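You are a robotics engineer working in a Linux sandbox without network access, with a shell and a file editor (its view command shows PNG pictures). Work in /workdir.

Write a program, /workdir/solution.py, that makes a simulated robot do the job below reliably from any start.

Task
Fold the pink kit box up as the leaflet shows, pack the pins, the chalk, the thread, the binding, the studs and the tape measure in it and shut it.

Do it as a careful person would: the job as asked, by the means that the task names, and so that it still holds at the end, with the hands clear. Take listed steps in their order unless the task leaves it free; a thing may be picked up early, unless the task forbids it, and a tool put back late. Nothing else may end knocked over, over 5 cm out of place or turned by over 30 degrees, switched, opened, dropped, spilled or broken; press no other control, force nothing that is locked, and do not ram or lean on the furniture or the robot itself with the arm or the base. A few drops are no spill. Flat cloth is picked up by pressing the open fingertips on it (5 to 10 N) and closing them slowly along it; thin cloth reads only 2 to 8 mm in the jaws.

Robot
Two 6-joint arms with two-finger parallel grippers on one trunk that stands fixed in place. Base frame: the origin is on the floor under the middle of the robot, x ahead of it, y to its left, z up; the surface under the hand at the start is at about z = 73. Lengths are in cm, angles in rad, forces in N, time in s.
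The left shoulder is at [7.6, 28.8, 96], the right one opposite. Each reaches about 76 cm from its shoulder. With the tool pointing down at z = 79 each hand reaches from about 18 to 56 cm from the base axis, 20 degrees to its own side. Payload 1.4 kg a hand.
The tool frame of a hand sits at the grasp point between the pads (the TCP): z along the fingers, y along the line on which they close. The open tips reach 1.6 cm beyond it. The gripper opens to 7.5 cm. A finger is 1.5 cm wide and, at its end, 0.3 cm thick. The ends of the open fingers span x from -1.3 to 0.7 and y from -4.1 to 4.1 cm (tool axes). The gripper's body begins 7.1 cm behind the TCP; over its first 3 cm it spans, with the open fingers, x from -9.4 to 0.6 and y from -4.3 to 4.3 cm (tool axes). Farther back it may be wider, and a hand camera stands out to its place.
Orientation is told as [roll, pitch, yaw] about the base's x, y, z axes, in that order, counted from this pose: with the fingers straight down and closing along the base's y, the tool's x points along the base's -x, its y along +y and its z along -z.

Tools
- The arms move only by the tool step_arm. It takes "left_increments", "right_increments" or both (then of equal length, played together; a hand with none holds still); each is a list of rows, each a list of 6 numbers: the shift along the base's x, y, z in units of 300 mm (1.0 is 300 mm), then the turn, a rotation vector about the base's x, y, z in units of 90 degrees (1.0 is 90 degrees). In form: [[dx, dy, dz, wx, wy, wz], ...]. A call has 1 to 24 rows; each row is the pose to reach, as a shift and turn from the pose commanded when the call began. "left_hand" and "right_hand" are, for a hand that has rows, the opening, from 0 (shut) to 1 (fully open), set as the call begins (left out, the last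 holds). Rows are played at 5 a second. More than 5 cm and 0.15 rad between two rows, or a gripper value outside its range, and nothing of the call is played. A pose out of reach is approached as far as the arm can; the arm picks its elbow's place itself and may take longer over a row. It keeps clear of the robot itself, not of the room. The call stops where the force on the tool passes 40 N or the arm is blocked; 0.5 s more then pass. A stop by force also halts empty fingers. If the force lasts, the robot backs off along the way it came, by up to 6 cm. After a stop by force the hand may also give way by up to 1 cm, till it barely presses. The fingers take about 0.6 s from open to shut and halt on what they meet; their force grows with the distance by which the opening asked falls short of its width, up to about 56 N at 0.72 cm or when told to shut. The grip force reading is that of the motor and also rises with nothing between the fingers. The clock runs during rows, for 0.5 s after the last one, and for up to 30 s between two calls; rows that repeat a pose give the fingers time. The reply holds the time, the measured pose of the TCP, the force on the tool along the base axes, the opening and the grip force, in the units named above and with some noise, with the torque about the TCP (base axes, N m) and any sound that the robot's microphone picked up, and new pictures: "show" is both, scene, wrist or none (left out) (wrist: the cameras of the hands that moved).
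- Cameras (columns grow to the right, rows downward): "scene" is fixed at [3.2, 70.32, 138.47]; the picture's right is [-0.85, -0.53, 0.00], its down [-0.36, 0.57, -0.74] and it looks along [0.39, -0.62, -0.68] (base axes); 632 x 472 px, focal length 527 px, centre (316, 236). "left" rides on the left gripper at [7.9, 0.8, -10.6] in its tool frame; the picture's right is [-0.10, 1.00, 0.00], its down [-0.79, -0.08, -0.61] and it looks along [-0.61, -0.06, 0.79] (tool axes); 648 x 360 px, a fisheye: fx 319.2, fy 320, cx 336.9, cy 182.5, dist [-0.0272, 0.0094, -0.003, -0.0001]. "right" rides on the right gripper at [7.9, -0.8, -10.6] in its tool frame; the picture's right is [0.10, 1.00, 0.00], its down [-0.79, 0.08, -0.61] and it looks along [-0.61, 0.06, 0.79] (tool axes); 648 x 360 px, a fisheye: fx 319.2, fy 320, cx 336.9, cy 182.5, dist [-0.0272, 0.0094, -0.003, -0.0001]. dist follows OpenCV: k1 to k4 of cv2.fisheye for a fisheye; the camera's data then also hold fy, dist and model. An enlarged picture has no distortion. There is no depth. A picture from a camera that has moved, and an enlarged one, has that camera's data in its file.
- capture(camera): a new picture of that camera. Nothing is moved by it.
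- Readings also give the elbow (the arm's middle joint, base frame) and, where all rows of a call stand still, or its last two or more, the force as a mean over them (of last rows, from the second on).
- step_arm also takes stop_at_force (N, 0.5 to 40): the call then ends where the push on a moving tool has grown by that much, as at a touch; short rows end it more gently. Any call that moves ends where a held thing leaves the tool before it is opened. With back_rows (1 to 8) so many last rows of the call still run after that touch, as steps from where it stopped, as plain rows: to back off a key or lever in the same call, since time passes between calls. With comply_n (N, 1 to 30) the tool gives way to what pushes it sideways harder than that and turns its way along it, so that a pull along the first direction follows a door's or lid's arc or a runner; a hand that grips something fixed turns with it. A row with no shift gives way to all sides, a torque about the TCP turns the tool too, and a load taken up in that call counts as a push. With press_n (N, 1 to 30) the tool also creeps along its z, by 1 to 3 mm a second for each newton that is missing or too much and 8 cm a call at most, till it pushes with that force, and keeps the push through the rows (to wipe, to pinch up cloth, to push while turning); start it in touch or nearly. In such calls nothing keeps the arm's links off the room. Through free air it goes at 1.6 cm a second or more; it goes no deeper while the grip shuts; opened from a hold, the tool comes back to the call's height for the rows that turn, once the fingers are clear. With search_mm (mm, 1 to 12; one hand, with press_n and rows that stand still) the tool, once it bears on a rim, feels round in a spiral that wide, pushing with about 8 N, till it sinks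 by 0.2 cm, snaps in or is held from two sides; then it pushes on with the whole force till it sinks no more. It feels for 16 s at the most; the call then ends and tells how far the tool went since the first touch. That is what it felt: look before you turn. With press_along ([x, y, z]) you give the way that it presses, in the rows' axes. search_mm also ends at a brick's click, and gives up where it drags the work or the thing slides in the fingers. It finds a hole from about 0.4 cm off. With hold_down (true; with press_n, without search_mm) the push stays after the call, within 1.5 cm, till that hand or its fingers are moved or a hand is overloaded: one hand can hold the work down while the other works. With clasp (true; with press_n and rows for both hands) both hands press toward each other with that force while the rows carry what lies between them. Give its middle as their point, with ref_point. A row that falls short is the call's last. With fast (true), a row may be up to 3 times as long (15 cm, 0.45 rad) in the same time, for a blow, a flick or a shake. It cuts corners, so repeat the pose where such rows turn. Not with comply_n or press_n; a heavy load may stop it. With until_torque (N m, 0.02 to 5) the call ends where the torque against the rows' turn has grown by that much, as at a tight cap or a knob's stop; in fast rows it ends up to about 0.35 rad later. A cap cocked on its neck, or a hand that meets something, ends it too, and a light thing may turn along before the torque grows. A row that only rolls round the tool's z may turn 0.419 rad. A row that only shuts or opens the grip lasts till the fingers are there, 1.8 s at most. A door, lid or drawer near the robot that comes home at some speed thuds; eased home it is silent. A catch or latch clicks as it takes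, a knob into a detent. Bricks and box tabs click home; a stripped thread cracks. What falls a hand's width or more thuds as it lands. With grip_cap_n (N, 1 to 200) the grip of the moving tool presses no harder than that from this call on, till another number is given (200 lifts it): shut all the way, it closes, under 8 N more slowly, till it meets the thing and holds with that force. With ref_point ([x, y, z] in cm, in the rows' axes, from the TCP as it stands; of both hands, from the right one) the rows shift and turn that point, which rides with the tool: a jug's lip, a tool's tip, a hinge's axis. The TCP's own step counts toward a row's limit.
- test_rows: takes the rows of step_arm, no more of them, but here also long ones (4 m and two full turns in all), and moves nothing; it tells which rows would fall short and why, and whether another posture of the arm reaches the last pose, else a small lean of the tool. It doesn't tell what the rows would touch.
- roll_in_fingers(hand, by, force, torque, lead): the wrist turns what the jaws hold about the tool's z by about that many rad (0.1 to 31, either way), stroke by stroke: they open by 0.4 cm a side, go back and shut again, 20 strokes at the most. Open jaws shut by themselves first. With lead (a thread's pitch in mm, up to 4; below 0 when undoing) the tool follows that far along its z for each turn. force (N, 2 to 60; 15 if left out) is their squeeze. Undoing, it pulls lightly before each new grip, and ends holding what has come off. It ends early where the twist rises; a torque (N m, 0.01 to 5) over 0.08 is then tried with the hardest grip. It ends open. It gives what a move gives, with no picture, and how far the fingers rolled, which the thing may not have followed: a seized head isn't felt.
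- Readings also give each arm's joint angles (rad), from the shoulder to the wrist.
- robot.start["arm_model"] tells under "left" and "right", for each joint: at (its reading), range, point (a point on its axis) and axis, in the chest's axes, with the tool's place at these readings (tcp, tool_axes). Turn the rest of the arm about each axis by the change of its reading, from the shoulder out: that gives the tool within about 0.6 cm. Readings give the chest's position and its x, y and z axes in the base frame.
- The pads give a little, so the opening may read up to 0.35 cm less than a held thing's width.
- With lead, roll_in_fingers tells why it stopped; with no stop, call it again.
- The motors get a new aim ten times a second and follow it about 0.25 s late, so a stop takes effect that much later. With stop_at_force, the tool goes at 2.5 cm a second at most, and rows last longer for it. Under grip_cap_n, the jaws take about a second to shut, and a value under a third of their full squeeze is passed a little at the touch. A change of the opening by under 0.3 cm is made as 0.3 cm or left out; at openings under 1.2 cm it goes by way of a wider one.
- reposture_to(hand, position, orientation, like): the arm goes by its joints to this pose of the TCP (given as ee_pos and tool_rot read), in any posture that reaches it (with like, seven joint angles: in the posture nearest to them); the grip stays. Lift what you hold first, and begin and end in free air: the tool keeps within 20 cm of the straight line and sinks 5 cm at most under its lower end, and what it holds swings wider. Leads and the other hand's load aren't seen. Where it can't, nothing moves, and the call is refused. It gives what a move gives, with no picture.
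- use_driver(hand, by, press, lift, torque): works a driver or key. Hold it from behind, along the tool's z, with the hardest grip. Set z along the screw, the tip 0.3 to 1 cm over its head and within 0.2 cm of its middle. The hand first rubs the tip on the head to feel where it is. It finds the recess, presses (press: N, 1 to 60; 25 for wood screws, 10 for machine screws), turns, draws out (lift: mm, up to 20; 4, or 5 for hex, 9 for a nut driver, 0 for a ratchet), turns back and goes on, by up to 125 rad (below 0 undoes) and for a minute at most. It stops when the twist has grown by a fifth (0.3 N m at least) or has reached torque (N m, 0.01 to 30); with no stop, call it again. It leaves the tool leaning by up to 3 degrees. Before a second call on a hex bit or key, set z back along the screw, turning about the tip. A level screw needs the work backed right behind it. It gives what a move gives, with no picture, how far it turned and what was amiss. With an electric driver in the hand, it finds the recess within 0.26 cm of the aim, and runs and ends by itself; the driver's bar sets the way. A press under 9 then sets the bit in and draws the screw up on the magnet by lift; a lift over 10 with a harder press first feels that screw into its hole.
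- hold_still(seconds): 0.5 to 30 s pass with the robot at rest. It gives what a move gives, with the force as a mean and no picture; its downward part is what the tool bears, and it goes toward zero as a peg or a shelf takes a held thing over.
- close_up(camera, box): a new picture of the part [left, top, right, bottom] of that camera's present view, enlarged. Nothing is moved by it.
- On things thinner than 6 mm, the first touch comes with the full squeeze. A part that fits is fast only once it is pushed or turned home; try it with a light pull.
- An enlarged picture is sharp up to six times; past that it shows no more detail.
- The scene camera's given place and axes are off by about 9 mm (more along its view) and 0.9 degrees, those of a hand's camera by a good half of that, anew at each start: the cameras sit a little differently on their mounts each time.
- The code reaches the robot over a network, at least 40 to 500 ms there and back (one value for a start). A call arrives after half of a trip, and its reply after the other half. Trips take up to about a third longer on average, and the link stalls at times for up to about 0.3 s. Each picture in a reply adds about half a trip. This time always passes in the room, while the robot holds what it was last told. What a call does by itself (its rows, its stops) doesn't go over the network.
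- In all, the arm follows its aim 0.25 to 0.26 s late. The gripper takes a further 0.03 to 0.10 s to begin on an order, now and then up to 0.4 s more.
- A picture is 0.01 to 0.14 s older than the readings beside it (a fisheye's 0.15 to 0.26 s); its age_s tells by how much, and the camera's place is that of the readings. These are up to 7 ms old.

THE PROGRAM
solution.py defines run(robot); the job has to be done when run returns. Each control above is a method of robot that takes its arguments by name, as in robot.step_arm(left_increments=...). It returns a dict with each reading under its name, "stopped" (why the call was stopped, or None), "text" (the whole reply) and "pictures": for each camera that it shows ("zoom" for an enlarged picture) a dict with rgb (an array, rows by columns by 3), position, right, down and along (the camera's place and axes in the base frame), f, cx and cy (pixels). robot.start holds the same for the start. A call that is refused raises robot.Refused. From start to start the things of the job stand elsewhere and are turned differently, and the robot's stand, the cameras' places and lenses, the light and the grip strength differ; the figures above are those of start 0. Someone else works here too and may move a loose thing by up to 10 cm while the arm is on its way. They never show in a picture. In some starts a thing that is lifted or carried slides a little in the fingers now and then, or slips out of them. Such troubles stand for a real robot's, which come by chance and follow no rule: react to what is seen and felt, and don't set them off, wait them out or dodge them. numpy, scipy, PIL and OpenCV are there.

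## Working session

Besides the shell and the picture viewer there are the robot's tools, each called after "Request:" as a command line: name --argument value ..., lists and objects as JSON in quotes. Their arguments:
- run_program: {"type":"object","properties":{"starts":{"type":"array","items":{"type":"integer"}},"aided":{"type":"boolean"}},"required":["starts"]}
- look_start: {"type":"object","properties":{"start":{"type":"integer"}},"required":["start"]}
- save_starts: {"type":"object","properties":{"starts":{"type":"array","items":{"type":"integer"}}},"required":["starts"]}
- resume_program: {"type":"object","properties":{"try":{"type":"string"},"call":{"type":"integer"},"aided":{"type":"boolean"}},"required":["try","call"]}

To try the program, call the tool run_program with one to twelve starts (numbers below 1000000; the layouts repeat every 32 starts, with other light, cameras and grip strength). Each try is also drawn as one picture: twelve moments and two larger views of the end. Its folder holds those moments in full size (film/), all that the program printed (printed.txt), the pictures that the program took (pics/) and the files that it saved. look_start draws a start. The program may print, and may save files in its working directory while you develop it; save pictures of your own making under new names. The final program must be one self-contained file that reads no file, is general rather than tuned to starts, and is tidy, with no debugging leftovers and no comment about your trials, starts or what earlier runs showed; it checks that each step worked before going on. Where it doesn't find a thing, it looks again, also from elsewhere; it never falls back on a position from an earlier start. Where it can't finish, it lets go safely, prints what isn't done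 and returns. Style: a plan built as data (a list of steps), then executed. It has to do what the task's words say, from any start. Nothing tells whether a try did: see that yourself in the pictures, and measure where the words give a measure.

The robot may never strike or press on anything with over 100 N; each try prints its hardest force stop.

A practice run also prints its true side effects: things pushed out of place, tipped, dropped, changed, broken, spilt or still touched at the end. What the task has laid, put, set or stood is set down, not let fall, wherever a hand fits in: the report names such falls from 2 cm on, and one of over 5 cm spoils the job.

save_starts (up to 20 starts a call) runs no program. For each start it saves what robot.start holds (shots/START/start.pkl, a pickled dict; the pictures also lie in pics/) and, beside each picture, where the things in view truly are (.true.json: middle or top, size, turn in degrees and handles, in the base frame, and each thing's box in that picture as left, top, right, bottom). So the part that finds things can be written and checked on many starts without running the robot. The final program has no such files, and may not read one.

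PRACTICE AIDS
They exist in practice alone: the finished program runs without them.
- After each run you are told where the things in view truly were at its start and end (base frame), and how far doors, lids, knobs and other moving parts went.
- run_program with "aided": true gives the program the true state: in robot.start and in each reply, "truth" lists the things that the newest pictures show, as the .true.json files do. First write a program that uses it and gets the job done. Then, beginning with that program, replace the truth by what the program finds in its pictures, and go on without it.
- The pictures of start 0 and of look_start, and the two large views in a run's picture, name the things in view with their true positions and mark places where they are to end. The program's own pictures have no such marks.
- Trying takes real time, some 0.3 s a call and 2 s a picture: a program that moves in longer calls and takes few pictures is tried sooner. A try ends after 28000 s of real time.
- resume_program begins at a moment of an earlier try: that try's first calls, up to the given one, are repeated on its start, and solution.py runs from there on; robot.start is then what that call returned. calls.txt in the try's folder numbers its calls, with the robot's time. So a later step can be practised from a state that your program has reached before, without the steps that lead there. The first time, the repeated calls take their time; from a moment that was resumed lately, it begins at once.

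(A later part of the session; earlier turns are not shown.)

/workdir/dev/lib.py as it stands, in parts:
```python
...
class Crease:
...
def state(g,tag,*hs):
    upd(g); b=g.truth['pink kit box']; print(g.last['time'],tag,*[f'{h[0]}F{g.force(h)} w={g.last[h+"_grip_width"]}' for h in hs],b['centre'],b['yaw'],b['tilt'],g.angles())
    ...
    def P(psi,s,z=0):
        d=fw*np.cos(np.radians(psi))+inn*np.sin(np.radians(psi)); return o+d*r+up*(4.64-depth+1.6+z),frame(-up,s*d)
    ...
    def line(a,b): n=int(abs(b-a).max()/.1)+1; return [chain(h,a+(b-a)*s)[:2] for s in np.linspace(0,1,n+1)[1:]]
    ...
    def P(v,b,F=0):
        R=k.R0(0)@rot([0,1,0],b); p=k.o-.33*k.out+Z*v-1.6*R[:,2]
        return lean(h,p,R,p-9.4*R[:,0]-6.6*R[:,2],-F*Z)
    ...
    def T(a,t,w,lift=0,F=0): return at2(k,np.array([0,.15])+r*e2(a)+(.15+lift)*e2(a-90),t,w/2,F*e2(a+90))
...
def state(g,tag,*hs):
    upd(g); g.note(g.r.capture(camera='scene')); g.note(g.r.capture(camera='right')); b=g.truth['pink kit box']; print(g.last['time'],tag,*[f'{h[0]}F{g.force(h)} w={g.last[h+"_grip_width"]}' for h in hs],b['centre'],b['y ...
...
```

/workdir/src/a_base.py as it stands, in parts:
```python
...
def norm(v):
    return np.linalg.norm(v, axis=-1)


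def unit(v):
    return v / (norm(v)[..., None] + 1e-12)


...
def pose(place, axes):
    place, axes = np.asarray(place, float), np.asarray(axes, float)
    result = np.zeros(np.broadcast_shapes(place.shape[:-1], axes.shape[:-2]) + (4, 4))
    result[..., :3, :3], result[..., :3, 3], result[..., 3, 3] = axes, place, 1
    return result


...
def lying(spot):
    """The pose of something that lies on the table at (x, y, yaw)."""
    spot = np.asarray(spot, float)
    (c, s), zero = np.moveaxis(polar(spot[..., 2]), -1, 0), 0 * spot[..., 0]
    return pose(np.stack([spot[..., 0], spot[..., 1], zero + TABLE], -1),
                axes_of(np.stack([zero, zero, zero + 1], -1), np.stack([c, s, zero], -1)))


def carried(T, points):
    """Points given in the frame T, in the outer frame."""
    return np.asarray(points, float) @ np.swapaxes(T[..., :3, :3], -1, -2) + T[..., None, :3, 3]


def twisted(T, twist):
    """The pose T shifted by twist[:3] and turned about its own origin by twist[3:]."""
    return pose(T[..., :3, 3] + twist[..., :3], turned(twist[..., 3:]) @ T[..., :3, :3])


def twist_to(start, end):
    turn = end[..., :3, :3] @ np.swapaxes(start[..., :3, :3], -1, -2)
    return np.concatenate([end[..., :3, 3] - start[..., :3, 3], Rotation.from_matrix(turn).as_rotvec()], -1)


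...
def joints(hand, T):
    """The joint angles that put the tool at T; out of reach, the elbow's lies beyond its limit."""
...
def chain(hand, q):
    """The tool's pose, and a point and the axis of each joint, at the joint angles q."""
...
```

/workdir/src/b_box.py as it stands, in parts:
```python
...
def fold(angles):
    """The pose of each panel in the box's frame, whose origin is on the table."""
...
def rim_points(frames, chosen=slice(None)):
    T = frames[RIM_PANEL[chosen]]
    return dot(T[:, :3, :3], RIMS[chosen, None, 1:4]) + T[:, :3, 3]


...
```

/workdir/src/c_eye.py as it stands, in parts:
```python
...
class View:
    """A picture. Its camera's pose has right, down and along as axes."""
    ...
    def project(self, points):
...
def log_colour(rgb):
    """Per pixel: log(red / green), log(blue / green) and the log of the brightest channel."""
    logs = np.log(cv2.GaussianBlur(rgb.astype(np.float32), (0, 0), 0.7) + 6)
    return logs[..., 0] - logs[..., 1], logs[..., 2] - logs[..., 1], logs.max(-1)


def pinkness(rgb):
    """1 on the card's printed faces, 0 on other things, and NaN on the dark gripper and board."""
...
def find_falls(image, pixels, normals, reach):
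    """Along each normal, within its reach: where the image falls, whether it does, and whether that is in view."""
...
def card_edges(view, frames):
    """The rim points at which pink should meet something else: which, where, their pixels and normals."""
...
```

View /tmp/a.png

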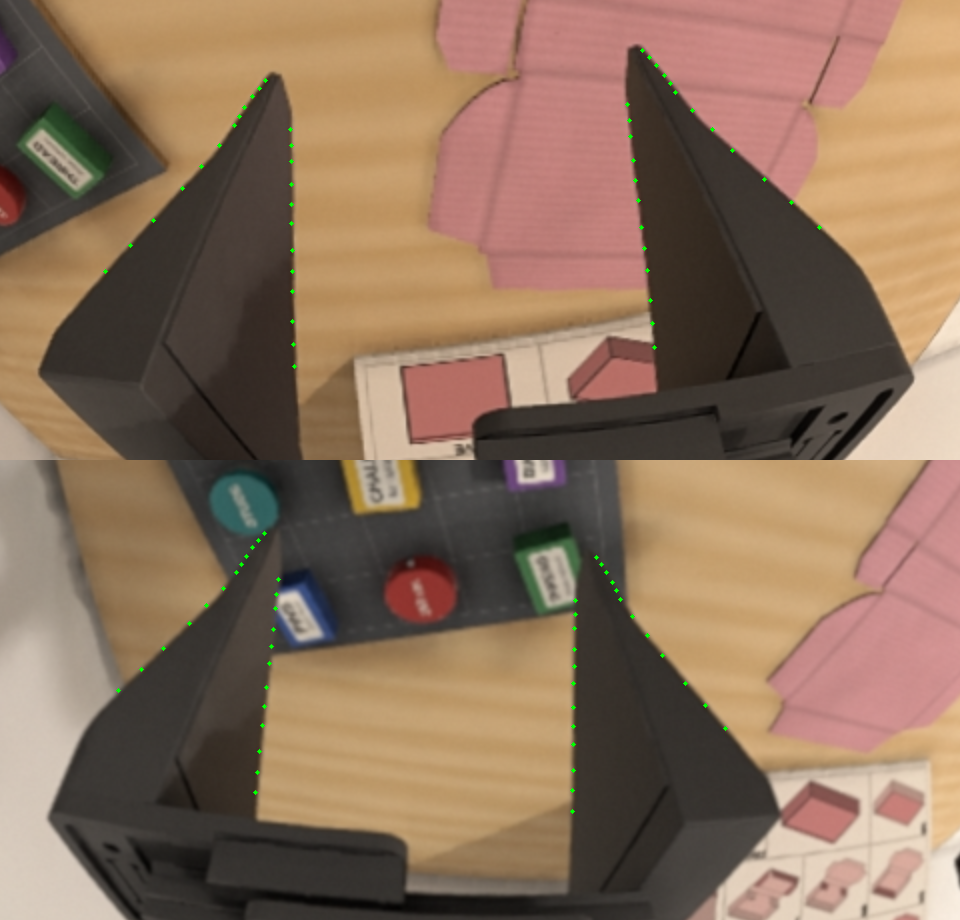

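```bash
cd /workdir && cat > src/d_belief.py <<'E'

# ---------------------------------------------------------------- the estimate

def finger_outline():
    """Points, directions and outward sides along the open fingers' edges, as the hand's camera sees them."""
    outer = np.array([(0.6, 0.27, 1.6), (0.6, 0.5, 0.6), (0.6, 0.6, -0.7), (0.6, 1.28, -2.4), (0.6, 2.17, -4.4)])
    inner = np.array([(-0.64, 0.07, 1.6), (-1.34, 0.02, 0.55), (-2.3, 0.06, -0.5), (-3.35, 0.15, -1.65), (-4.6, 0.25, -2.9)])
    rows = [np.array([a + (b - a) * t + Y * JAWS / 2, unit(b - a), Y * side]) * (1, s, 1)
            for s in (1, -1) for line, side in ((outer, 1), (inner, -1))
            for a, b in zip(line, line[1:]) for t in (0.2, 0.5, 0.8)]
    return np.moveaxis(rows, 1, 0)


def state_layout():
    """Where each unknown lies in the state, and how uncertain it is at first."""
    spreads = {'scene': [0.8] * 3 + [0.015] * 3, 'box': [0.0] * (3 + len(CREASES))}
    for hand in HANDS:
        offsets, sags, base, links, play = [0.035] * 6, [0.002, 0.003, 0.012, 0.012], [0.4] * 3, [0.006] * 3, [0.002] * 6
        spreads[hand] = offsets + sags + base + links + play
        spreads[hand, 'mount'] = [0.5] * 3 + [0.008] * 3
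    ends = np.cumsum([len(s) for s in spreads.values()])
    return {key: np.arange(end - len(s), end) for (key, s), end in zip(spreads.items(), ends)}, np.concatenate(list(spreads.values()))


SLOT, FIRST_SPREAD = state_layout()
FINGER_OUTLINE = finger_outline()


def arm_errors(hand, T, about):
    """The twist (rows) about a point that each unknown of an arm (columns) gives to its tool."""
    tool, points, axes = chain(hand, joints(hand, T))
    turns = np.concatenate([np.cross(axes, about - points), axes], -1)
    links = np.diff(points[1:5], axis=0)
    masses = np.r_[points[1:4] + links / 2, points[4] + np.outer((2, 8), tool[:3, 2])]
    loads = np.triu(dot(axes[1:5, None], np.cross(masses - points[1:5, None], -UP))) @ LINK_MASS * 0.0981
    shifts = np.c_[np.r_[np.eye(3), links], np.zeros((6, 3))]
    return np.r_[turns, turns[1:5] * loads[:, None], shifts, turns].T


@dataclass
class Belief:
    """A Kalman filter over the errors of both arms and all cameras, the box's place and its creases' angles."""
    x: np.ndarray = field(default_factory=lambda: np.zeros(len(FIRST_SPREAD)))
    P: np.ndarray = field(default_factory=lambda: np.diag(FIRST_SPREAD ** 2))

    def copy(self):
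        return Belief(self.x.copy(), self.P.copy())

    @property
    def spot(self):
        return self.x[SLOT['box'][:3]]

    @property
    def angles(self):
        return self.x[SLOT['box'][3:]]

    def angle(self, crease):
        return self.angles[CREASES.index(crease)]

    def frames(self):
        return lying(self.spot) @ fold(self.angles)

    def reset(self, slots, values, spreads):
        self.x[slots] = values
        self.P[slots], self.P[:, slots] = 0, 0
        self.P[slots, slots] = np.square(spreads)

    def expect(self, crease, angle, spread=6):
        self.reset(SLOT['box'][[3 + CREASES.index(crease)]], angle, spread)

    def expect_spot(self, spot, shift=1.0, turn=3.0):
        self.reset(SLOT['box'][:3], spot, (shift, shift, turn))

    def loosen(self, shift, turn, bend):
        slots = SLOT['box']
        self.P[slots, slots] += np.square([shift, shift, turn] + [bend] * len(CREASES))

    def arm_moved(self, hand, travel):
        """The play in the joints changes as they travel."""
        slots, kept = SLOT[hand][-6:], np.exp(-travel / 0.6)
        self.x[slots] *= kept
        self.P[slots] *= kept
        self.P[:, slots] *= kept
        self.P[slots, slots] += (1 - kept ** 2) * FIRST_SPREAD[slots] ** 2

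    def true_tool(self, hand, read):
        return twisted(read, arm_errors(hand, read, read[:3, 3]) @ self.x[SLOT[hand]])

    def read_tool(self, hand, true):
        """What the arm reads when its tool truly is at this pose."""
        read = true
        for _ in range(2):
            read = twisted(true, -arm_errors(hand, read, read[:3, 3]) @ self.x[SLOT[hand]])
        return read

    def camera_errors(self, view, tool):
        """The twist of a camera about its own place, as a linear map of the state."""
        errors = np.zeros((6, len(self.x)))
        if view.camera == 'scene':
            errors[:, SLOT['scene']] = np.eye(6)
        else:
            errors[:, SLOT[view.camera]] = arm_errors(view.camera, tool, view.origin)
            errors[:, SLOT[view.camera, 'mount']] = np.kron(np.eye(2), tool[:3, :3])
        return errors

    def true_view(self, view, tool):
        return replace(view, at=twisted(view.at, self.camera_errors(view, tool) @ self.x))

    def absorb(self, image, predict, mapping, noise, widest=40):
        """Fit the state to edges in an image, from coarse to fine; return how many agree, and of how many in view.

        predict() gives the edges' pixels, normals and slopes by the quantities that mapping draws from the state.
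        """
        start, gain = self.x.copy(), self.P @ mapping.T
        prior = mapping @ gain
        for shrink in (1, 0.6, 0.35, 0.2, 0.1, 0, 0):
            pixels, normals, slopes, blur = predict()
            reach = np.maximum(3, shrink * np.minimum(3.5 * np.sqrt(dot(slopes @ prior, slopes)), widest))
            offsets, found, in_view = find_falls(image, pixels, normals, reach)
            wanted, misses, scale = offsets + slopes @ (mapping @ (self.x - start)), offsets, np.hypot(blur, reach / 3)
            for _ in range(4):
                weights = found / (1 + (misses / scale) ** 2) / (noise * scale) ** 2
                information = slopes.T * weights @ slopes
                blend = np.linalg.inv(np.eye(len(prior)) + information @ prior)
                pull = blend @ (slopes.T * weights @ wanted)
                misses = wanted - slopes @ (prior @ pull)
            self.x = start + gain @ pull
        self.P = self.P - gain @ blend @ information @ gain.T
        self.P = (self.P + self.P.T) / 2
        return int((found & in_view & (abs(misses) < 1.5 * scale)).sum()), int(in_view.sum())

    def see_fingers(self, view, tool):
        """Learn from the open fingers how a hand's camera sits on its mount."""
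        slots, seat = SLOT[view.camera, 'mount'], np.linalg.inv(tool) @ view.at
        points = FINGER_OUTLINE[0]

        def predict():
            mounted = replace(view, at=twisted(seat, self.x[slots]))
            pixels, normals = mounted.normals(*FINGER_OUTLINE)
            slopes = mounted.slopes(points, normals)
            return pixels, normals, -np.c_[slopes, np.cross(points - mounted.origin, slopes)], 0

        darkness = np.clip((135 - cv2.GaussianBlur(view.rgb.max(-1).astype(np.float32), (0, 0), 0.7)) / 65, 0, 1)
        return self.absorb(darkness, predict, np.eye(len(self.x))[slots], 0.6)

    def see_box(self, view, tool, image):
        """Learn from the card's edges where the box is, how it is folded, and where the camera truly is."""
        errors = self.camera_errors(view, tool)
        hinges = np.array([(*BLANK[name].hinge, 0) for name in CREASES])
        axes = np.cross([(*BLANK[name].outward, 0) for name in CREASES], UP)

        def predict():
            true, frames = replace(view, at=twisted(view.at, errors @ self.x)), self.frames()
            chosen, points, pixels, normals = card_edges(true, frames)
            slopes = true.slopes(points, normals)
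            pivots = dot(frames[:, :3, :3], np.r_[[0 * UP], hinges][:, None]) + frames[:, :3, 3]
            turns = dot(frames[:, :3, :3], np.r_[[UP], axes][:, None])
            swings = np.radians(dot(np.cross(turns, points[:, None] - pivots), slopes[:, None]))
            swings[:, 1:] *= RIDES[RIM_PANEL[chosen]]
            by_camera = -np.c_[slopes, np.cross(points - true.origin, slopes)]
            return pixels, normals, np.c_[by_camera, slopes[:, :2], swings], 0.04 * norm(slopes)

        return self.absorb(image, predict, np.r_[errors, np.eye(len(self.x))[SLOT['box']]], 2.0)

E
cat > src/t_cal.py <<'E'
import pickle,time,sys
exec(''.join(open(f'/workdir/src/{f}.py').read() for f in('a_base','b_box','c_eye','d_belief')))
np.set_printoptions(precision=2,suppress=True,linewidth=200)
def tool(r,h): return pose(r[h+'_ee_pos'],Rotation.from_euler('xyz',r[h+'_tool_rot']).as_matrix()@FINGERS_DOWN)
for s in(28,13):
    out,c,B,am=pickle.load(open(f'/workdir/runs/064_start{s}/cal.pkl','rb')); b=Belief(); spot=np.array([c[0],c[1],np.degrees(np.arctan2(B[1,0],B[0,0]))]); b.expect_spot(spot+[.5,-.5,1]); t0=time.time()
    st=pickle.load(open(f'/workdir/shots/{s}/start.pkl','rb'))
    for h in HANDS: print(b.see_fingers(View.of(h,st['pictures'][h]),tool(st,h)),b.x[SLOT[h,'mount']],np.sqrt(np.diag(b.P))[SLOT[h,'mount']])
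    v=View.of('scene',st['pictures']['scene']); print('scene',b.see_box(v,None,pinkness(v.rgb)),b.spot-spot)
    E={h:[] for h in HANDS}
    for o in out:
        h=o['h']; v=View.of(h,o['r']['pictures'][h]); T=tool(o['r'],h); b.arm_moved(h,1.5); rel=lambda b:np.linalg.inv(lying(b.spot))@b.true_tool(h,T)
        a=rel(b); img=pinkness(v.rgb); g=b.see_box(v,T,img)
        c2=b.copy(); c2.reset(SLOT[h][-6:],0,.02); c2.see_box(v,T,img); e=twist_to(a,rel(c2)); E[h].append(np.r_[norm(e[:3]),np.degrees(norm(e[3:])),g[0]/max(1,g[1])])
    for h in HANDS:
        A=np.array(E[h]); print(s,h,'pos',A[:,0]); print('   deg',A[:,1].round(1)); print('   agree',A[:,2].min(),np.median(A[:,2])); x=b.x[SLOT[h]]
        print('   off',np.degrees(x[:6]),'sag',np.degrees(x[6:10]),'base',x[10:13],'links%',x[13:16]*100,'mount',b.x[SLOT[h,'mount']][:3],np.degrees(b.x[SLOT[h,'mount']][3:]))
    print(b.spot-spot,time.time()-t0)
E
python3 src/t_cal.py
```

```text
(39, 48) [-0.26  0.02 -0.27  0.   -0.01 -0.01] [0.05 0.1  0.05 0.   0.   0.01]
(38, 48) [-0.55 -0.08 -0.07 -0.   -0.01  0.  ] [0.04 0.1  0.04 0.   0.   0.01]
scene (242, 282) [-0.04 -0.87  1.3 ]
28 left pos [0.72 0.7  0.52 0.2  0.17 0.2  0.13 0.27 0.25 0.11 0.25 0.17 0.2  0.18 0.31 0.22 0.14 0.12 0.21 0.21 0.2  0.07 0.21 0.19 0.22 0.16 0.13 0.03 0.06 0.26 0.18 0.12 0.16 0.19]
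   deg [3.  0.9 0.7 0.5 0.3 0.5 0.4 0.3 0.3 0.2 0.2 0.2 0.3 0.2 0.3 0.2 0.2 0.1 0.5 0.3 0.4 0.4 0.2 0.3 0.3 0.2 0.2 0.3 0.3 0.4 0.1 0.2 0.3 0.1]
   agree 0.5774647887323944 0.8877950006982265
   off [-1.4  -0.37  0.38  1.36 -2.42 -1.22] sag [0.02 0.02 0.6  0.51] base [ 0.3  -0.38 -0.17] links% [-0.7  -0.87  0.03] mount [-0.24 -0.1  -0.22] [-0.23 -0.62 -0.69]
28 right pos [0.83 0.35 0.14 0.11 0.14 0.33 0.09 0.04 0.26 0.34 0.21 0.15 0.32 0.31 0.18 0.12 0.09 0.26 0.2  0.16 0.12 0.2 ]
   deg [1.  0.4 0.2 0.2 0.3 0.2 0.6 0.2 0.3 0.1 0.4 0.1 0.7 0.1 0.1 0.3 0.2 0.6 0.3 0.3 0.1 0.5]
   agree 0.4918032786885246 0.7967261904761904
   off [ 0.35  0.04  0.23 -0.26  0.56 -0.08] sag [-0.01  0.05  0.64  0.63] base [-0.23  0.08  0.07] links% [-0.44 -0.38 -0.2 ] mount [-0.55 -0.01 -0.07] [ 0.13 -0.27  0.29]
[-0.48 -0.07  0.73] 12.871771335601807
(46, 48) [-0.24 -0.01  0.35  0.    0.01 -0.  ] [0.04 0.09 0.04 0.   0.   0.01]
(34, 48) [ 0.21  0.08 -0.13  0.    0.   -0.01] [0.04 0.1  0.05 0.   0.   0.01]
scene (341, 353) [ 0.84 -0.42  1.05]
13 left pos [1.34 0.53 0.39 0.11 0.23 0.16 0.38 0.09 0.07 0.11 0.07 0.1  0.14 0.02 0.18 0.24 0.06 0.06 0.04 0.1  0.08 0.16 0.07 0.18 0.29 0.1  0.07 0.12 0.09 0.14 0.15 0.06 0.11 0.19]
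   deg [1.6 1.5 0.5 0.2 0.4 0.4 0.5 0.3 0.3 0.3 0.3 0.1 0.2 0.3 0.2 0.4 0.2 0.2 0.2 0.2 0.4 0.3 0.3 0.2 0.4 0.2 0.3 0.2 0.2 0.2 0.3 0.2 0.4 0.4]
   agree 0.5246913580246914 0.9021253502284373
   off [-0.89 -1.27  0.53  1.58  1.3  -0.29] sag [0.05 0.04 0.73 0.2 ] base [ 1.06 -0.55 -0.19] links% [-0.31 -0.31 -0.05] mount [-0.18 -0.14  0.37] [-0.26  0.18 -0.48]
13 right pos [1.64 0.37 0.47 0.21 0.33 0.43 0.22 0.29 0.16 0.17 0.24 0.14 0.39 0.17 0.32 0.21 0.25 0.3  0.15 0.23 0.21 0.13]
   deg [3.4 0.9 0.3 0.2 0.4 0.4 0.2 0.2 0.3 0.2 0.4 0.1 0.5 0.3 0.3 0.5 0.3 0.6 0.  0.4 0.2 0.1]
   agree 0.7544910179640718 0.8700897867564534
   off [ 0.24 -0.89 -0.43 -3.8  -1.03 -3.13] sag [ 0.11 -0.05  0.84  0.75] base [-0.76  0.16  0.2 ] links% [-1.34 -0.54 -0.67] mount [ 0.21  0.08 -0.12] [ 0.08  0.01 -0.3 ]
[0.09 0.59 1.19] 14.145135164260864
```

```bash
cd /workdir && cat > src/t_cal2.py <<'E'
import pickle,time,sys
exec(''.join(open(f'/workdir/src/{f}.py').read() for f in('a_base','b_box','c_eye','d_belief')))
from scipy.optimize import least_squares
np.set_printoptions(precision=2,suppress=True,linewidth=200)
def tool(r,h): return pose(r[h+'_ee_pos'],Rotation.from_euler('xyz',r[h+'_tool_rot']).as_matrix()@FINGERS_DOWN)
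import os
if not os.path.exists('/tmp/c2.pkl'):
  D={}
  for s in(28,13):
    out,c,B,am=pickle.load(open(f'/workdir/runs/064_start{s}/cal.pkl','rb')); b=Belief(); spot=np.array([c[0],c[1],np.degrees(np.arctan2(B[1,0],B[0,0]))]); b.expect_spot(spot)
    st=pickle.load(open(f'/workdir/shots/{s}/start.pkl','rb'))
    for h in HANDS: b.see_fingers(View.of(h,st['pictures'][h]),tool(st,h))
    mo={h:b.x[SLOT[h,'mount']].copy() for h in HANDS}
    for o in out:
        h=o['h']; v=View.of(h,o['r']['pictures'][h]); T=tool(o['r'],h); b.arm_moved(h,1.5); img=pinkness(v.rgb); b.see_box(v,T,img)
        c2=b.copy(); c2.reset(SLOT[h][-6:],0,.02); c2.see_box(v,T,img); ch,P,u,n=card_edges(c2.true_view(v,T),c2.frames()); off,ok,_=find_falls(img,u,n,np.full(len(u),3))
        D.setdefault((s,h),[]).append(dict(v=replace(v,rgb=None).__dict__,T=T,P=rim_points(fold(0*b.angles),ch)[ok][::2],m=(u+n*off[:,None])[ok][::2],n=n[ok][::2],spot=spot,mo=mo[h],cmd=pose(*o['cmd'])))
  pickle.dump(D,open('/tmp/c2.pkl','wb'))
D=pickle.load(open('/tmp/c2.pkl','rb'))
for terms in(['base'],['base','flex'],['base','flex','len'],['base','flex','f'],['base','flex','tilt'],['base','flex','lash'],['base','flex','gain'],['base','flex','dir'],['base','flex','axes'],['base','flex','bias'],['base','flex','len','f','tilt','lash','gain','dir','axes','bias']):
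  print(terms)
  for (s,h),O in D.items():
    Hs=[];rs=[]
    for o in O:
        v=View(**o['v']); T=o['T']; q=joints(h,T); E=arm_errors(h,T,v.origin); turns=E[:,:6]; tl,pts,ax=chain(h,q); P=carried(lying(o['spot']),o['P'])
        links=np.diff(pts[1:5],axis=0); ms=np.r_[pts[1:4]+links/2,pts[4]+np.outer((2,8),tl[:3,2])+np.outer((0,.7),tl[:3,0])]; tau=np.triu(dot(ax[:,None],np.cross(ms-pts[:,None],-UP)),-1)@LINK_MASS*.0981
        K=np.kron(np.eye(2),T[:3,:3]); cols=[turns*.035,K*[.05,.1,.05,.004,.004,.006]]; tw=lambda a,p:np.r_[np.cross(a,v.origin-p),a]
        for t in terms:
            if t=='base': cols+=[E[:,10:13]*1,tw(UP,np.array([*o['spot'][:2],0]))[:,None]*.02]
            if t=='flex': cols+=[turns*tau*[0,.003,.003,.015,.015,.015]]
            if t=='len': cols+=[E[:,13:16]*.01]
            if t=='tilt': cols+=[np.array([tw(X,pts[0]),tw(Y,pts[0])]).T*.01]
            if t=='lash': cols+=[turns*np.tanh(tau/.05)*.005]
            if t=='gain': cols+=[turns*(q-[.6,.6,1.6,.9,1.57,0])*.01]
            if t=='dir': cols+=[turns*np.tanh((joints(h,o['cmd'])-q)/.002)*.005]
            if t=='axes': cols+=[np.array([tw(a,pts[j]) for j in range(1,6) for a in(np.cross(ax[j],unit(links[min(j-1,2)]+.01*UP)),unit(links[min(j-1,2)]))]).T*.005]
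        G=np.concatenate(cols,1); x0=np.zeros(G.shape[1]); o['G']=G; o['t0']=K@o['mo']; o['Pw']=P; o['vv']=v
    def res(x):
        R=[]
        for o in O:
            w=replace(o['vv'],at=twisted(o['vv'].at,o['t0']+o['G']@x[2:]),focal=o['vv'].focal*(1+.01*x[0]*('f' in terms))); R.append(dot(w.project(o['Pw'])-o['m'],o['n'])+x[1]*('bias' in terms))
        return np.r_[np.concatenate(R)/2,x]
    r=least_squares(res,np.zeros(G.shape[1]+2),loss='cauchy',max_nfev=8); x=r.x
    print('   ',s,h,'px',np.mean(np.minimum(abs(2*r.fun[:-len(x)]),3)).round(3),x[:2],np.degrees(x[2:8]*.035),(x[18:] if len(terms)<4 else ''))
E
python3 src/t_cal2.py
```

```text
['base']
    28 left px 1.062 [0. 0.] [-0.7  -0.04  0.72  1.26 -2.53 -0.93] []
    28 right px 0.714 [0. 0.] [-0.14 -0.28  1.08 -0.37  0.59  0.3 ] []
    13 left px 0.851 [0. 0.] [0.44 0.02 0.9  1.2  1.23 0.26] []
    13 right px 1.046 [0. 0.] [ 0.13  1.5  -0.62 -4.07 -0.91 -2.92] []
['base', 'flex']
    28 left px 0.82 [0. 0.] [-0.73 -2.4   1.28  1.37 -2.56 -0.8 ] [0.   0.61 0.52 0.44 0.69 0.09]
    28 right px 0.648 [0. 0.] [-0.17 -2.11  1.25 -0.14  0.41  0.27] [0.   0.49 0.34 0.41 0.4  0.53]
    13 left px 0.608 [0. 0.] [ 0.34 -3.25  1.76  1.71  1.21  0.18] [0.   0.82 0.09 0.71 0.46 0.44]
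    13 right px 0.866 [0. 0.] [ 0.12 -2.08  1.28 -3.75 -0.82 -2.89] [-0.    0.87 -1.16  0.79  0.24  0.73]
['base', 'flex', 'len']
    28 left px 0.719 [0. 0.] [-0.73 -0.65  0.62  1.06 -2.57 -0.79] [-0.    0.12  0.44  0.59  0.75  0.01 -1.43 -1.33  0.32]
    28 right px 0.553 [0. 0.] [-0.15 -1.39  0.89 -0.78  0.39  0.33] [ 0.    0.35  0.75  0.38  0.77  1.09 -1.99 -0.25 -0.54]
    13 left px 0.603 [0. 0.] [ 0.32 -2.61  1.47  1.79  1.22  0.19] [-0.    0.62 -0.09  0.82  0.5   0.29 -0.16 -0.82  0.3 ]
    13 right px 0.817 [0. 0.] [ 0.19 -0.86  0.91 -4.23 -0.8  -2.84] [ 0.    0.58 -1.01  0.9   0.57  0.35 -0.91 -1.44 -0.42]
['base', 'flex', 'f']
    28 left px 0.813 [0.45 0.  ] [-0.65 -2.7   1.33  1.42 -2.55 -0.72] [-0.    0.69  0.53  0.63  1.13  0.06]
    28 right px 0.68 [0.17 0.  ] [-0.15 -1.8   1.14 -0.19  0.45  0.28] [-0.    0.42  0.38  0.41  0.49  0.26]
    13 left px 0.595 [-0.46  0.  ] [ 0.36 -3.05  1.71  1.6   1.22  0.21] [-0.    0.77  0.18  0.64  0.37  0.43]
    13 right px 0.863 [ 0.34 -0.  ] [ 0.1  -2.1   1.26 -3.87 -0.82 -2.94] [ 0.    0.88 -1.17  0.92  0.39  0.71]
['base', 'flex', 'tilt']
    28 left px 0.682 [0. 0.] [-0.67 -0.14  0.29  1.54 -2.77 -0.86] [-0.    0.34  0.34  0.49  0.82 -0.02  0.14 -1.82]
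    28 right px 0.527 [0. 0.] [-0.12 -0.31  0.2  -0.11  0.11  0.12] [-0.    0.38  0.57  0.7   1.02  0.84  0.69 -1.76]
    13 left px 0.524 [0. 0.] [ 0.38 -0.93  0.76  1.71  1.19  0.21] [-0.    0.49  0.28  0.84  1.14  0.33  0.27 -1.94]
    13 right px 0.853 [0. 0.] [ 0.18 -0.87  1.1  -3.68 -0.97 -2.72] [-0.    0.7  -1.07  0.67  0.57  0.42  0.66 -1.22]
['base', 'flex', 'lash']
    28 left px 0.779 [0. 0.] [-0.74 -2.6   1.42  1.47 -2.6  -0.74] [ 0.    0.68  0.31  0.25  0.09  0.05 -0.   -0.15  0.09  0.45  0.47  0.36]
    28 right px 0.639 [0. 0.] [-0.16 -1.72  1.22 -0.05  0.43  0.24] [-0.    0.41  0.08  0.34  0.17  0.21  0.   -0.11  0.08  0.11  0.23  1.47]
    13 left px 0.6 [0. 0.] [ 0.33 -3.3   1.78  1.79  1.22  0.2 ] [ 0.    0.85 -0.01  0.64  0.19  0.06 -0.   -0.1   0.08  0.13  0.26  0.41]
    13 right px 0.859 [0. 0.] [ 0.13 -2.22  1.19 -3.57 -0.81 -2.89] [ 0.    0.9  -1.15  0.83  0.09  0.19 -0.   -0.13  0.07 -0.18  0.14  0.95]
['base', 'flex', 'gain']
    28 left px 0.703 [0. 0.] [-0.75  0.4   1.08  0.74 -2.55 -0.81] [ 0.   -0.63  0.49  0.53  1.03 -0.14 -1.01  0.54 -1.21 -0.4   0.31 -0.01]
    28 right px 0.56 [0. 0.] [ 0.07  0.88 -0.02 -0.98  0.45  0.27] [ 0.   -0.47  1.08  0.6   1.33  0.48 -1.32  0.24 -0.52  0.16  0.42 -0.01]
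    13 left px 0.563 [0. 0.] [ 0.05 -1.59  0.69  1.48  1.18  0.26] [ 0.    0.5   0.3   0.92  0.69 -0.43 -0.94 -0.23  0.16  0.6   0.29  0.04]
    13 right px 0.787 [0. 0.] [ 0.44 -0.11  0.4  -4.23 -0.79 -2.66] [-0.    0.17 -0.6   1.2   0.32  0.13 -1.57  0.32 -0.17  0.51 -0.72 -0.1 ]
['base', 'flex', 'dir']
    28 left px 0.718 [0. 0.] [-0.7  -1.89  0.8   1.43 -2.51 -0.76] [ 0.    0.5   0.57  0.45  0.67 -0.09 -0.42 -0.2  -0.28 -0.2   0.12  0.05]
    28 right px 0.553 [0. 0.] [-0.17 -2.49  1.2  -0.01  0.47  0.18] [ 0.    0.56  0.42  0.42  0.69  0.4  -0.35 -0.08 -0.19 -0.26 -0.11 -0.04]
    13 left px 0.535 [0. 0.] [ 0.31 -2.85  1.49  1.7   1.21  0.15] [ 0.    0.75  0.12  0.71  0.52  0.19 -0.37 -0.1   0.04  0.16 -0.    0.1 ]
    13 right px 0.847 [0. 0.] [-0.09 -0.26 -0.44 -3.75 -0.8  -2.88] [-0.    0.49 -0.53  0.89  0.66  0.7  -0.61 -0.12  0.21  0.43 -0.1  -0.2 ]
['base', 'flex', 'axes']
    28 left px 0.786 [0. 0.] [-0.48 -2.47  1.24  1.42 -2.46 -0.7 ] [-0.    0.59  0.65  0.43  0.6   0.08 -0.48  0.97 -0.15  0.22  0.59  0.09 -0.13  0.09 -0.14  0.09]
    28 right px 0.643 [0. 0.] [ 0.06 -1.8   0.79  0.18  0.28  0.21] [-0.    0.43  0.32  0.5   0.48  0.49  0.08 -0.57  0.31 -0.06  0.07  0.16  0.22  0.16 -0.22  0.16]
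    13 left px 0.597 [0. 0.] [ 0.43 -3.07  1.65  1.94  1.66  0.16] [-0.    0.78  0.11  0.74  0.8   0.29 -0.48  0.09 -0.26 -0.31  0.96  0.05 -0.91  0.05  0.59  0.05]
    13 right px 0.837 [0. 0.] [ 0.14 -1.37  0.25 -3.85 -1.16 -2.9 ] [-0.    0.8  -0.77  0.93 -0.03  0.57  0.93 -0.57 -0.08 -0.45  0.   -0.38 -0.02 -0.38  0.59 -0.38]
['base', 'flex', 'bias']
    28 left px 0.811 [0.   0.33] [-0.71 -2.29  1.17  1.41 -2.57 -0.77] [0.   0.58 0.51 0.47 0.69 0.09]
    28 right px 0.655 [0.   0.33] [-0.16 -2.    1.18 -0.17  0.42  0.26] [-0.    0.45  0.39  0.38  0.4   0.43]
    13 left px 0.592 [ 0.   -0.33] [ 0.29 -3.25  1.74  1.7   1.21  0.18] [-0.    0.83  0.14  0.77  0.62  0.17]
    13 right px 0.869 [0.   0.25] [ 0.12 -2.08  1.34 -3.85 -0.81 -2.91] [-0.    0.87 -1.2   0.8   0.22  0.77]
['base', 'flex', 'len', 'f', 'tilt', 'lash', 'gain', 'dir', 'axes', 'bias']
    28 left px 0.496 [ 0.42 -0.11] [-0.63  0.44  0.55  1.22 -2.57 -0.65] 
    28 right px 0.426 [0.31 0.03] [-0.13 -0.24  0.1  -0.4   0.08  0.16] 
    13 left px 0.386 [ 0.09 -0.27] [ 0.11  0.26 -0.01  1.73  1.38  0.23] 
    13 right px 0.702 [0.16 0.08] [ 0.24  0.81 -0.13 -3.85 -1.25 -2.28] 
```

```bash
cd /workdir && python3 - <<'E'
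import re
p='src/d_belief.py'; s=open(p).read()
s=s.replace("""        offsets, sags, base, links, play = [0.035] * 6, [0.002, 0.003, 0.012, 0.012], [0.4] * 3, [0.006] * 3, [0.002] * 6
        spreads[hand] = offsets + sags + base + links + play
""","""        offsets, sags, base = [0.035] * 6, [0.001, 0.002, 0.005, 0.005], [0.4] * 3 + [0.012] * 2
        spreads[hand] = offsets + sags + base + [0.006] * 3 + [0.003] * 6
""")
s=s.replace("""    \"\"\"The twist (rows) about a point that each unknown of an arm (columns) gives to its tool.\"\"\"
""","""    \"\"\"The twist (rows) about a point that each unknown of an arm (columns) gives to its tool.

    The unknowns: joint offsets, sag under the arm's weight, the base's shift and tilt, link lengths, joint play.
    \"\"\"
""")
s=s.replace("""    shifts = np.c_[np.r_[np.eye(3), links], np.zeros((6, 3))]
    return np.r_[turns, turns[1:5] * loads[:, None], shifts, turns].T
""","""    tilts = np.c_[np.cross([X, Y], about - points[0]), [X, Y]]
    return np.r_[turns, turns[1:5] * loads[:, None], np.eye(3, 6), tilts, links @ np.eye(3, 6), turns].T
""")
s=s.replace("""    x: np.ndarray = field(default_factory=lambda: np.zeros(len(FIRST_SPREAD)))""","""    x: np.ndarray = field(default_factory=FIRST_GUESS.copy)""")
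s=s.replace("""FINGER_OUTLINE = finger_outline()
""","""FIRST_GUESS = np.zeros(len(FIRST_SPREAD))
FIRST_GUESS[[SLOT[hand][6:10] for hand in HANDS]] = 0.001, 0.001, 0.011, 0.011
FINGER_OUTLINE = finger_outline()
""")
open(p,'w').write(s)
E
python3 src/t_cal.py | grep -v "deg \[" ; cat > src/t_col.py <<'E'
import pickle,time,sys
exec(''.join(open(f'/workdir/src/{f}.py').read() for f in('a_base','b_box','c_eye','d_belief')))
xs=np.arange(95,-10,-.5); ys=np.arange(85,-65,-.5); G=np.stack([*np.meshgrid(xs,ys,indexing='ij'),np.full((len(xs),len(ys)),73.)],-1)
rows=[]
for s in(2,4,10,12,18,22,25,27):
    st=pickle.load(open(f'/workdir/shots/{s}/start.pkl','rb')); row=[]
    for c in('scene','right'):
        v=View.of(c,st['pictures'][c]); u=v.project(G).astype('f4'); im=cv2.remap(v.rgb,u[...,0],u[...,1],cv2.INTER_LINEAR); r,b,l=log_colour(im)
        m=(r>.1)&(r<.45)&(b<-.2)&(l>4.7); r0,b0=np.median(r[m]),np.median(b[m]); print(s,c,round(r0,2),round(b0,2))
        row+=[im,np.clip(np.stack([128+(r-r0)*800,128+0*r,128+(b-b0)*500],-1),0,255).astype('u1')]
    rows.append(np.hstack(row))
cv2.imwrite('/tmp/a.png',np.vstack(rows[:6])[...,::-1])
E
python3 src/t_col.py
```

```text
(39, 48) [-0.26  0.02 -0.27  0.   -0.01 -0.01] [0.05 0.1  0.05 0.   0.   0.01]
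(38, 48) [-0.55 -0.08 -0.07 -0.   -0.01  0.  ] [0.04 0.1  0.04 0.   0.   0.01]
scene (242, 282) [-0.04 -0.87  1.3 ]
28 left pos [0.61 0.71 0.34 0.19 0.17 0.18 0.11 0.19 0.29 0.08 0.26 0.19 0.16 0.17 0.29 0.23 0.13 0.12 0.15 0.15 0.17 0.09 0.16 0.16 0.25 0.12 0.15 0.05 0.05 0.29 0.15 0.17 0.16 0.13]
   agree 0.5815602836879432 0.8886293273290178
   off [-1.4   0.12  0.05  1.5  -2.73 -1.09] sag [0.04 0.02 0.69 0.59] base [ 0.22 -0.3  -0.16] links% [ 0.29 -1.06 -0.61] mount [-0.25 -0.07 -0.24] [-0.16 -0.58 -0.59]
28 right pos [0.59 0.23 0.09 0.13 0.13 0.36 0.04 0.07 0.23 0.34 0.16 0.14 0.1  0.31 0.12 0.12 0.07 0.23 0.21 0.13 0.12 0.09]
   agree 0.4918032786885246 0.7941220238095238
   off [ 0.41 -0.15 -0.2  -0.09  0.09  0.06] sag [0.04 0.07 0.74 0.7 ] base [-0.17 -0.    0.02] links% [-0.36 -1.04 -0.38] mount [-0.55 -0.04 -0.07] [ 0.05 -0.25  0.21]
[-0.41 -0.05  0.76] 12.138736009597778
(46, 48) [-0.24 -0.01  0.35  0.    0.01 -0.  ] [0.04 0.09 0.04 0.   0.   0.01]
(34, 48) [ 0.21  0.08 -0.13  0.    0.   -0.01] [0.04 0.1  0.05 0.   0.   0.01]
scene (341, 353) [ 0.84 -0.42  1.05]
13 left pos [1.6  0.45 0.32 0.15 0.24 0.11 0.28 0.13 0.06 0.11 0.05 0.09 0.15 0.07 0.17 0.21 0.09 0.06 0.05 0.09 0.08 0.17 0.08 0.15 0.22 0.09 0.06 0.11 0.1  0.12 0.11 0.03 0.11 0.18]
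   agree 0.5279503105590062 0.8991046981615889
   off [-0.81  0.11  0.15  1.47  1.25 -0.14] sag [0.04 0.06 0.73 0.78] base [ 0.95 -0.43 -0.1 ] links% [ 0.16 -1.6  -0.27] mount [-0.19 -0.13  0.38] [-0.23  0.21 -0.41]
13 right pos [1.92 0.33 0.4  0.26 0.34 0.36 0.21 0.28 0.17 0.16 0.15 0.08 0.43 0.15 0.28 0.21 0.3  0.26 0.16 0.1  0.2  0.24]
   agree 0.7591240875912408 0.867003367003367
   off [ 0.39 -0.04 -0.72 -3.8  -1.59 -2.4 ] sag [0.07 0.01 0.71 0.76] base [-0.68  0.01  0.2 ] links% [-0.57 -1.51 -0.84] mount [ 0.2   0.03 -0.12] [-0.04  0.05 -0.45]
[0.18 0.67 1.19] 12.933756589889526
2 scene 0.18 -0.28
2 right 0.18 -0.27
4 scene 0.22 -0.32
4 right 0.22 -0.3
10 scene 0.22 -0.31
10 right 0.25 -0.35
12 scene 0.22 -0.35
12 right 0.22 -0.37
18 scene 0.25 -0.36
18 right 0.22 -0.3
22 scene 0.23 -0.35
22 right 0.21 -0.35
25 scene 0.21 -0.37
25 right 0.24 -0.38
27 scene 0.24 -0.31
27 right 0.21 -0.3
```

View /tmp/a.png

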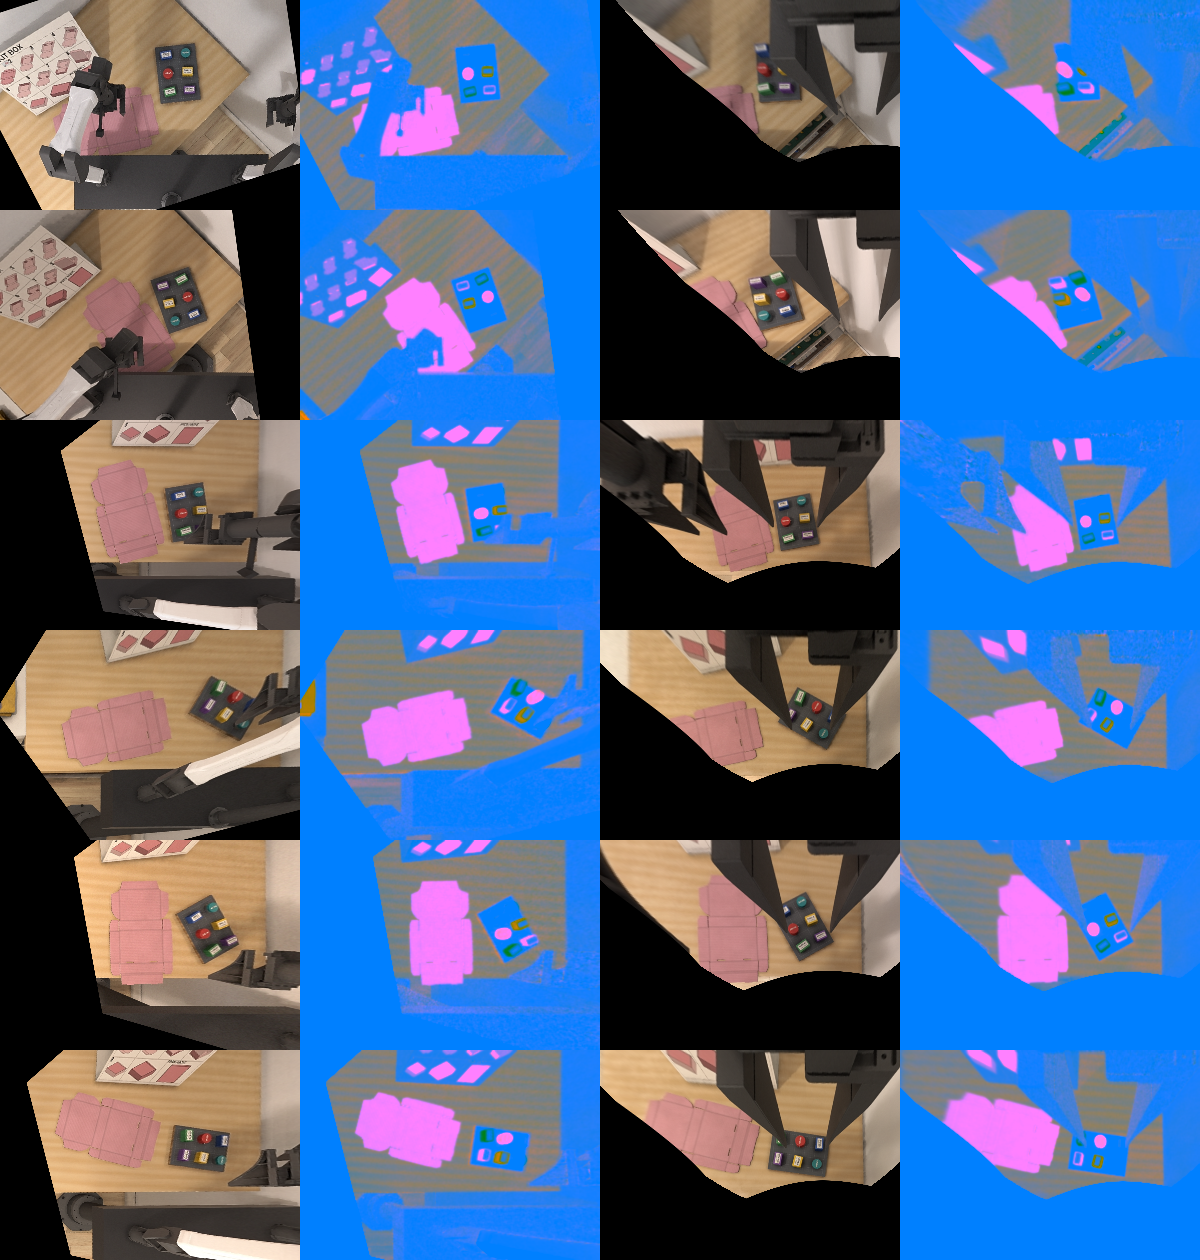

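```bash
cd /workdir && python3 - <<'E'
import pickle,numpy as np,cv2
ims=[]
for s in (2,4,22,8):
    p=pickle.load(open(f'/workdir/shots/{s}/start.pkl','rb'))['pictures']['scene']; im=p['rgb'].copy(); print(s,p['position'])
    def pr(P):
        q=np.array(P)-p['position']; d=q@p['along']; return int(p['cx']+p['f']*(q@p['right'])/d),int(p['cy']+p['f']*(q@p['down'])/d)
    for z,c in((73,(0,255,0)),(0,(0,0,255))):
        for x in(0,10):
            cv2.line(im,pr((x,-40,z)),pr((x,40,z)),c,1)
        for y in(-40,-20,0,20,40): cv2.line(im,pr((0,y,z)),pr((10,y,z)),c,1)
    ims.append(im)
cv2.imwrite('/tmp/a.png',np.vstack([np.hstack(ims[:2]),np.hstack(ims[2:])])[...,::-1])
E
```

```text
2 [ 13.52  -0.64 185.58]
4 [ 39.54 -18.67 184.23]
22 [ 28.84  87.75 141.26]
8 [-12.28  87.42 123.47]
```

View /tmp/a.png

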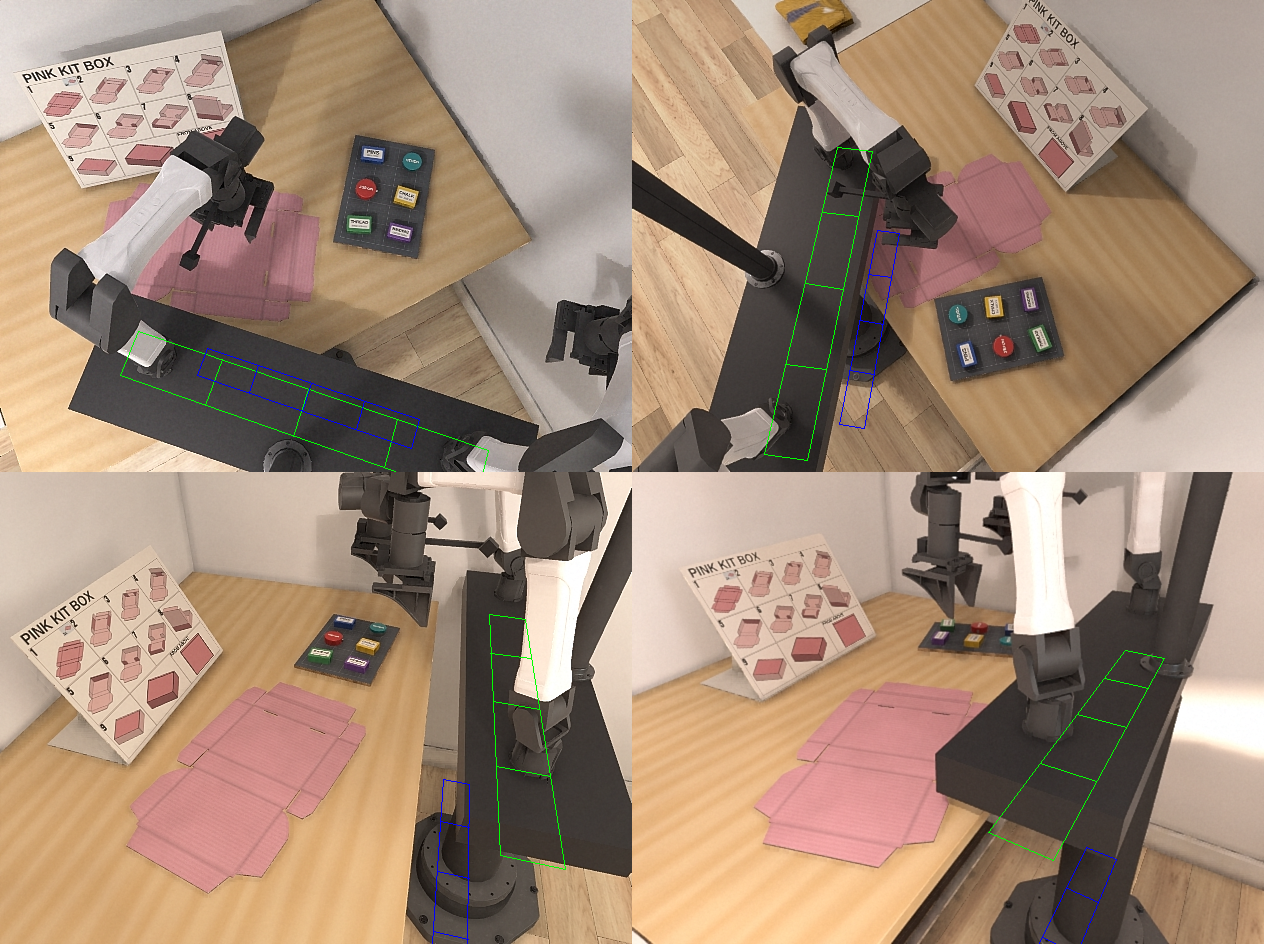

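```bash
cd /workdir && cat > src/t_itc.py <<'E'
import pickle,time,sys,json
exec(''.join(open(f'/workdir/src/{f}.py').read() for f in('a_base','b_box','c_eye','d_belief')))
im=np.zeros((800,800,3),'u1'); sizes={}
for s in range(32):
    st=pickle.load(open(f'/workdir/shots/{s}/start.pkl','rb'))
    for c in('scene','right'):
        T=json.load(open(f'/workdir/shots/{s}/pics/000_{c}.true.json'))['things']; rgb=st['pictures'][c]['rgb']; r,b,l=log_colour(rgb)
        for t in T:
            if 'box' in t['name'] or 'box' not in t or 'board' in t['name']: continue
            sizes.setdefault(t['name'],set()).add(tuple(t.get('size',())))
            x0,y0,x1,y1=t['box']; sl=np.s_[y0:y1,x0:x1]
            if 'leaf' in t['name']: sl=np.s_[y0:y1:6,x0:x1:6]
            u=np.clip(400+r[sl]*200,0,799).astype(int); v=np.clip(400-b[sl]*200,0,799).astype(int); im[v,u]=np.clip(rgb[sl]*1.3,0,255)
for k in np.arange(-2,2,.5):
    a=int(400+k*200); im[a,::4]=120; im[::4,a]=120; cv2.putText(im,str(k),(a,790),0,.5,(255,255,255)); cv2.putText(im,str(-k),(0,a),0,.5,(255,255,255))
cv2.imwrite('/tmp/a.png',im[...,::-1]); print(sizes)
E
python3 src/t_itc.py
```

```text
{'chalk': {(5.0, 4.0, 1.7)}, 'thread': {(5.6, 3.8, 1.9)}, 'binding': {(5.4, 3.4, 1.8)}, 'studs': {(4.5, 4.5, 1.8)}, 'tape measure': {(5.2, 4.8, 1.8)}, 'pins': {(5.4, 3.6, 1.8)}}
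```

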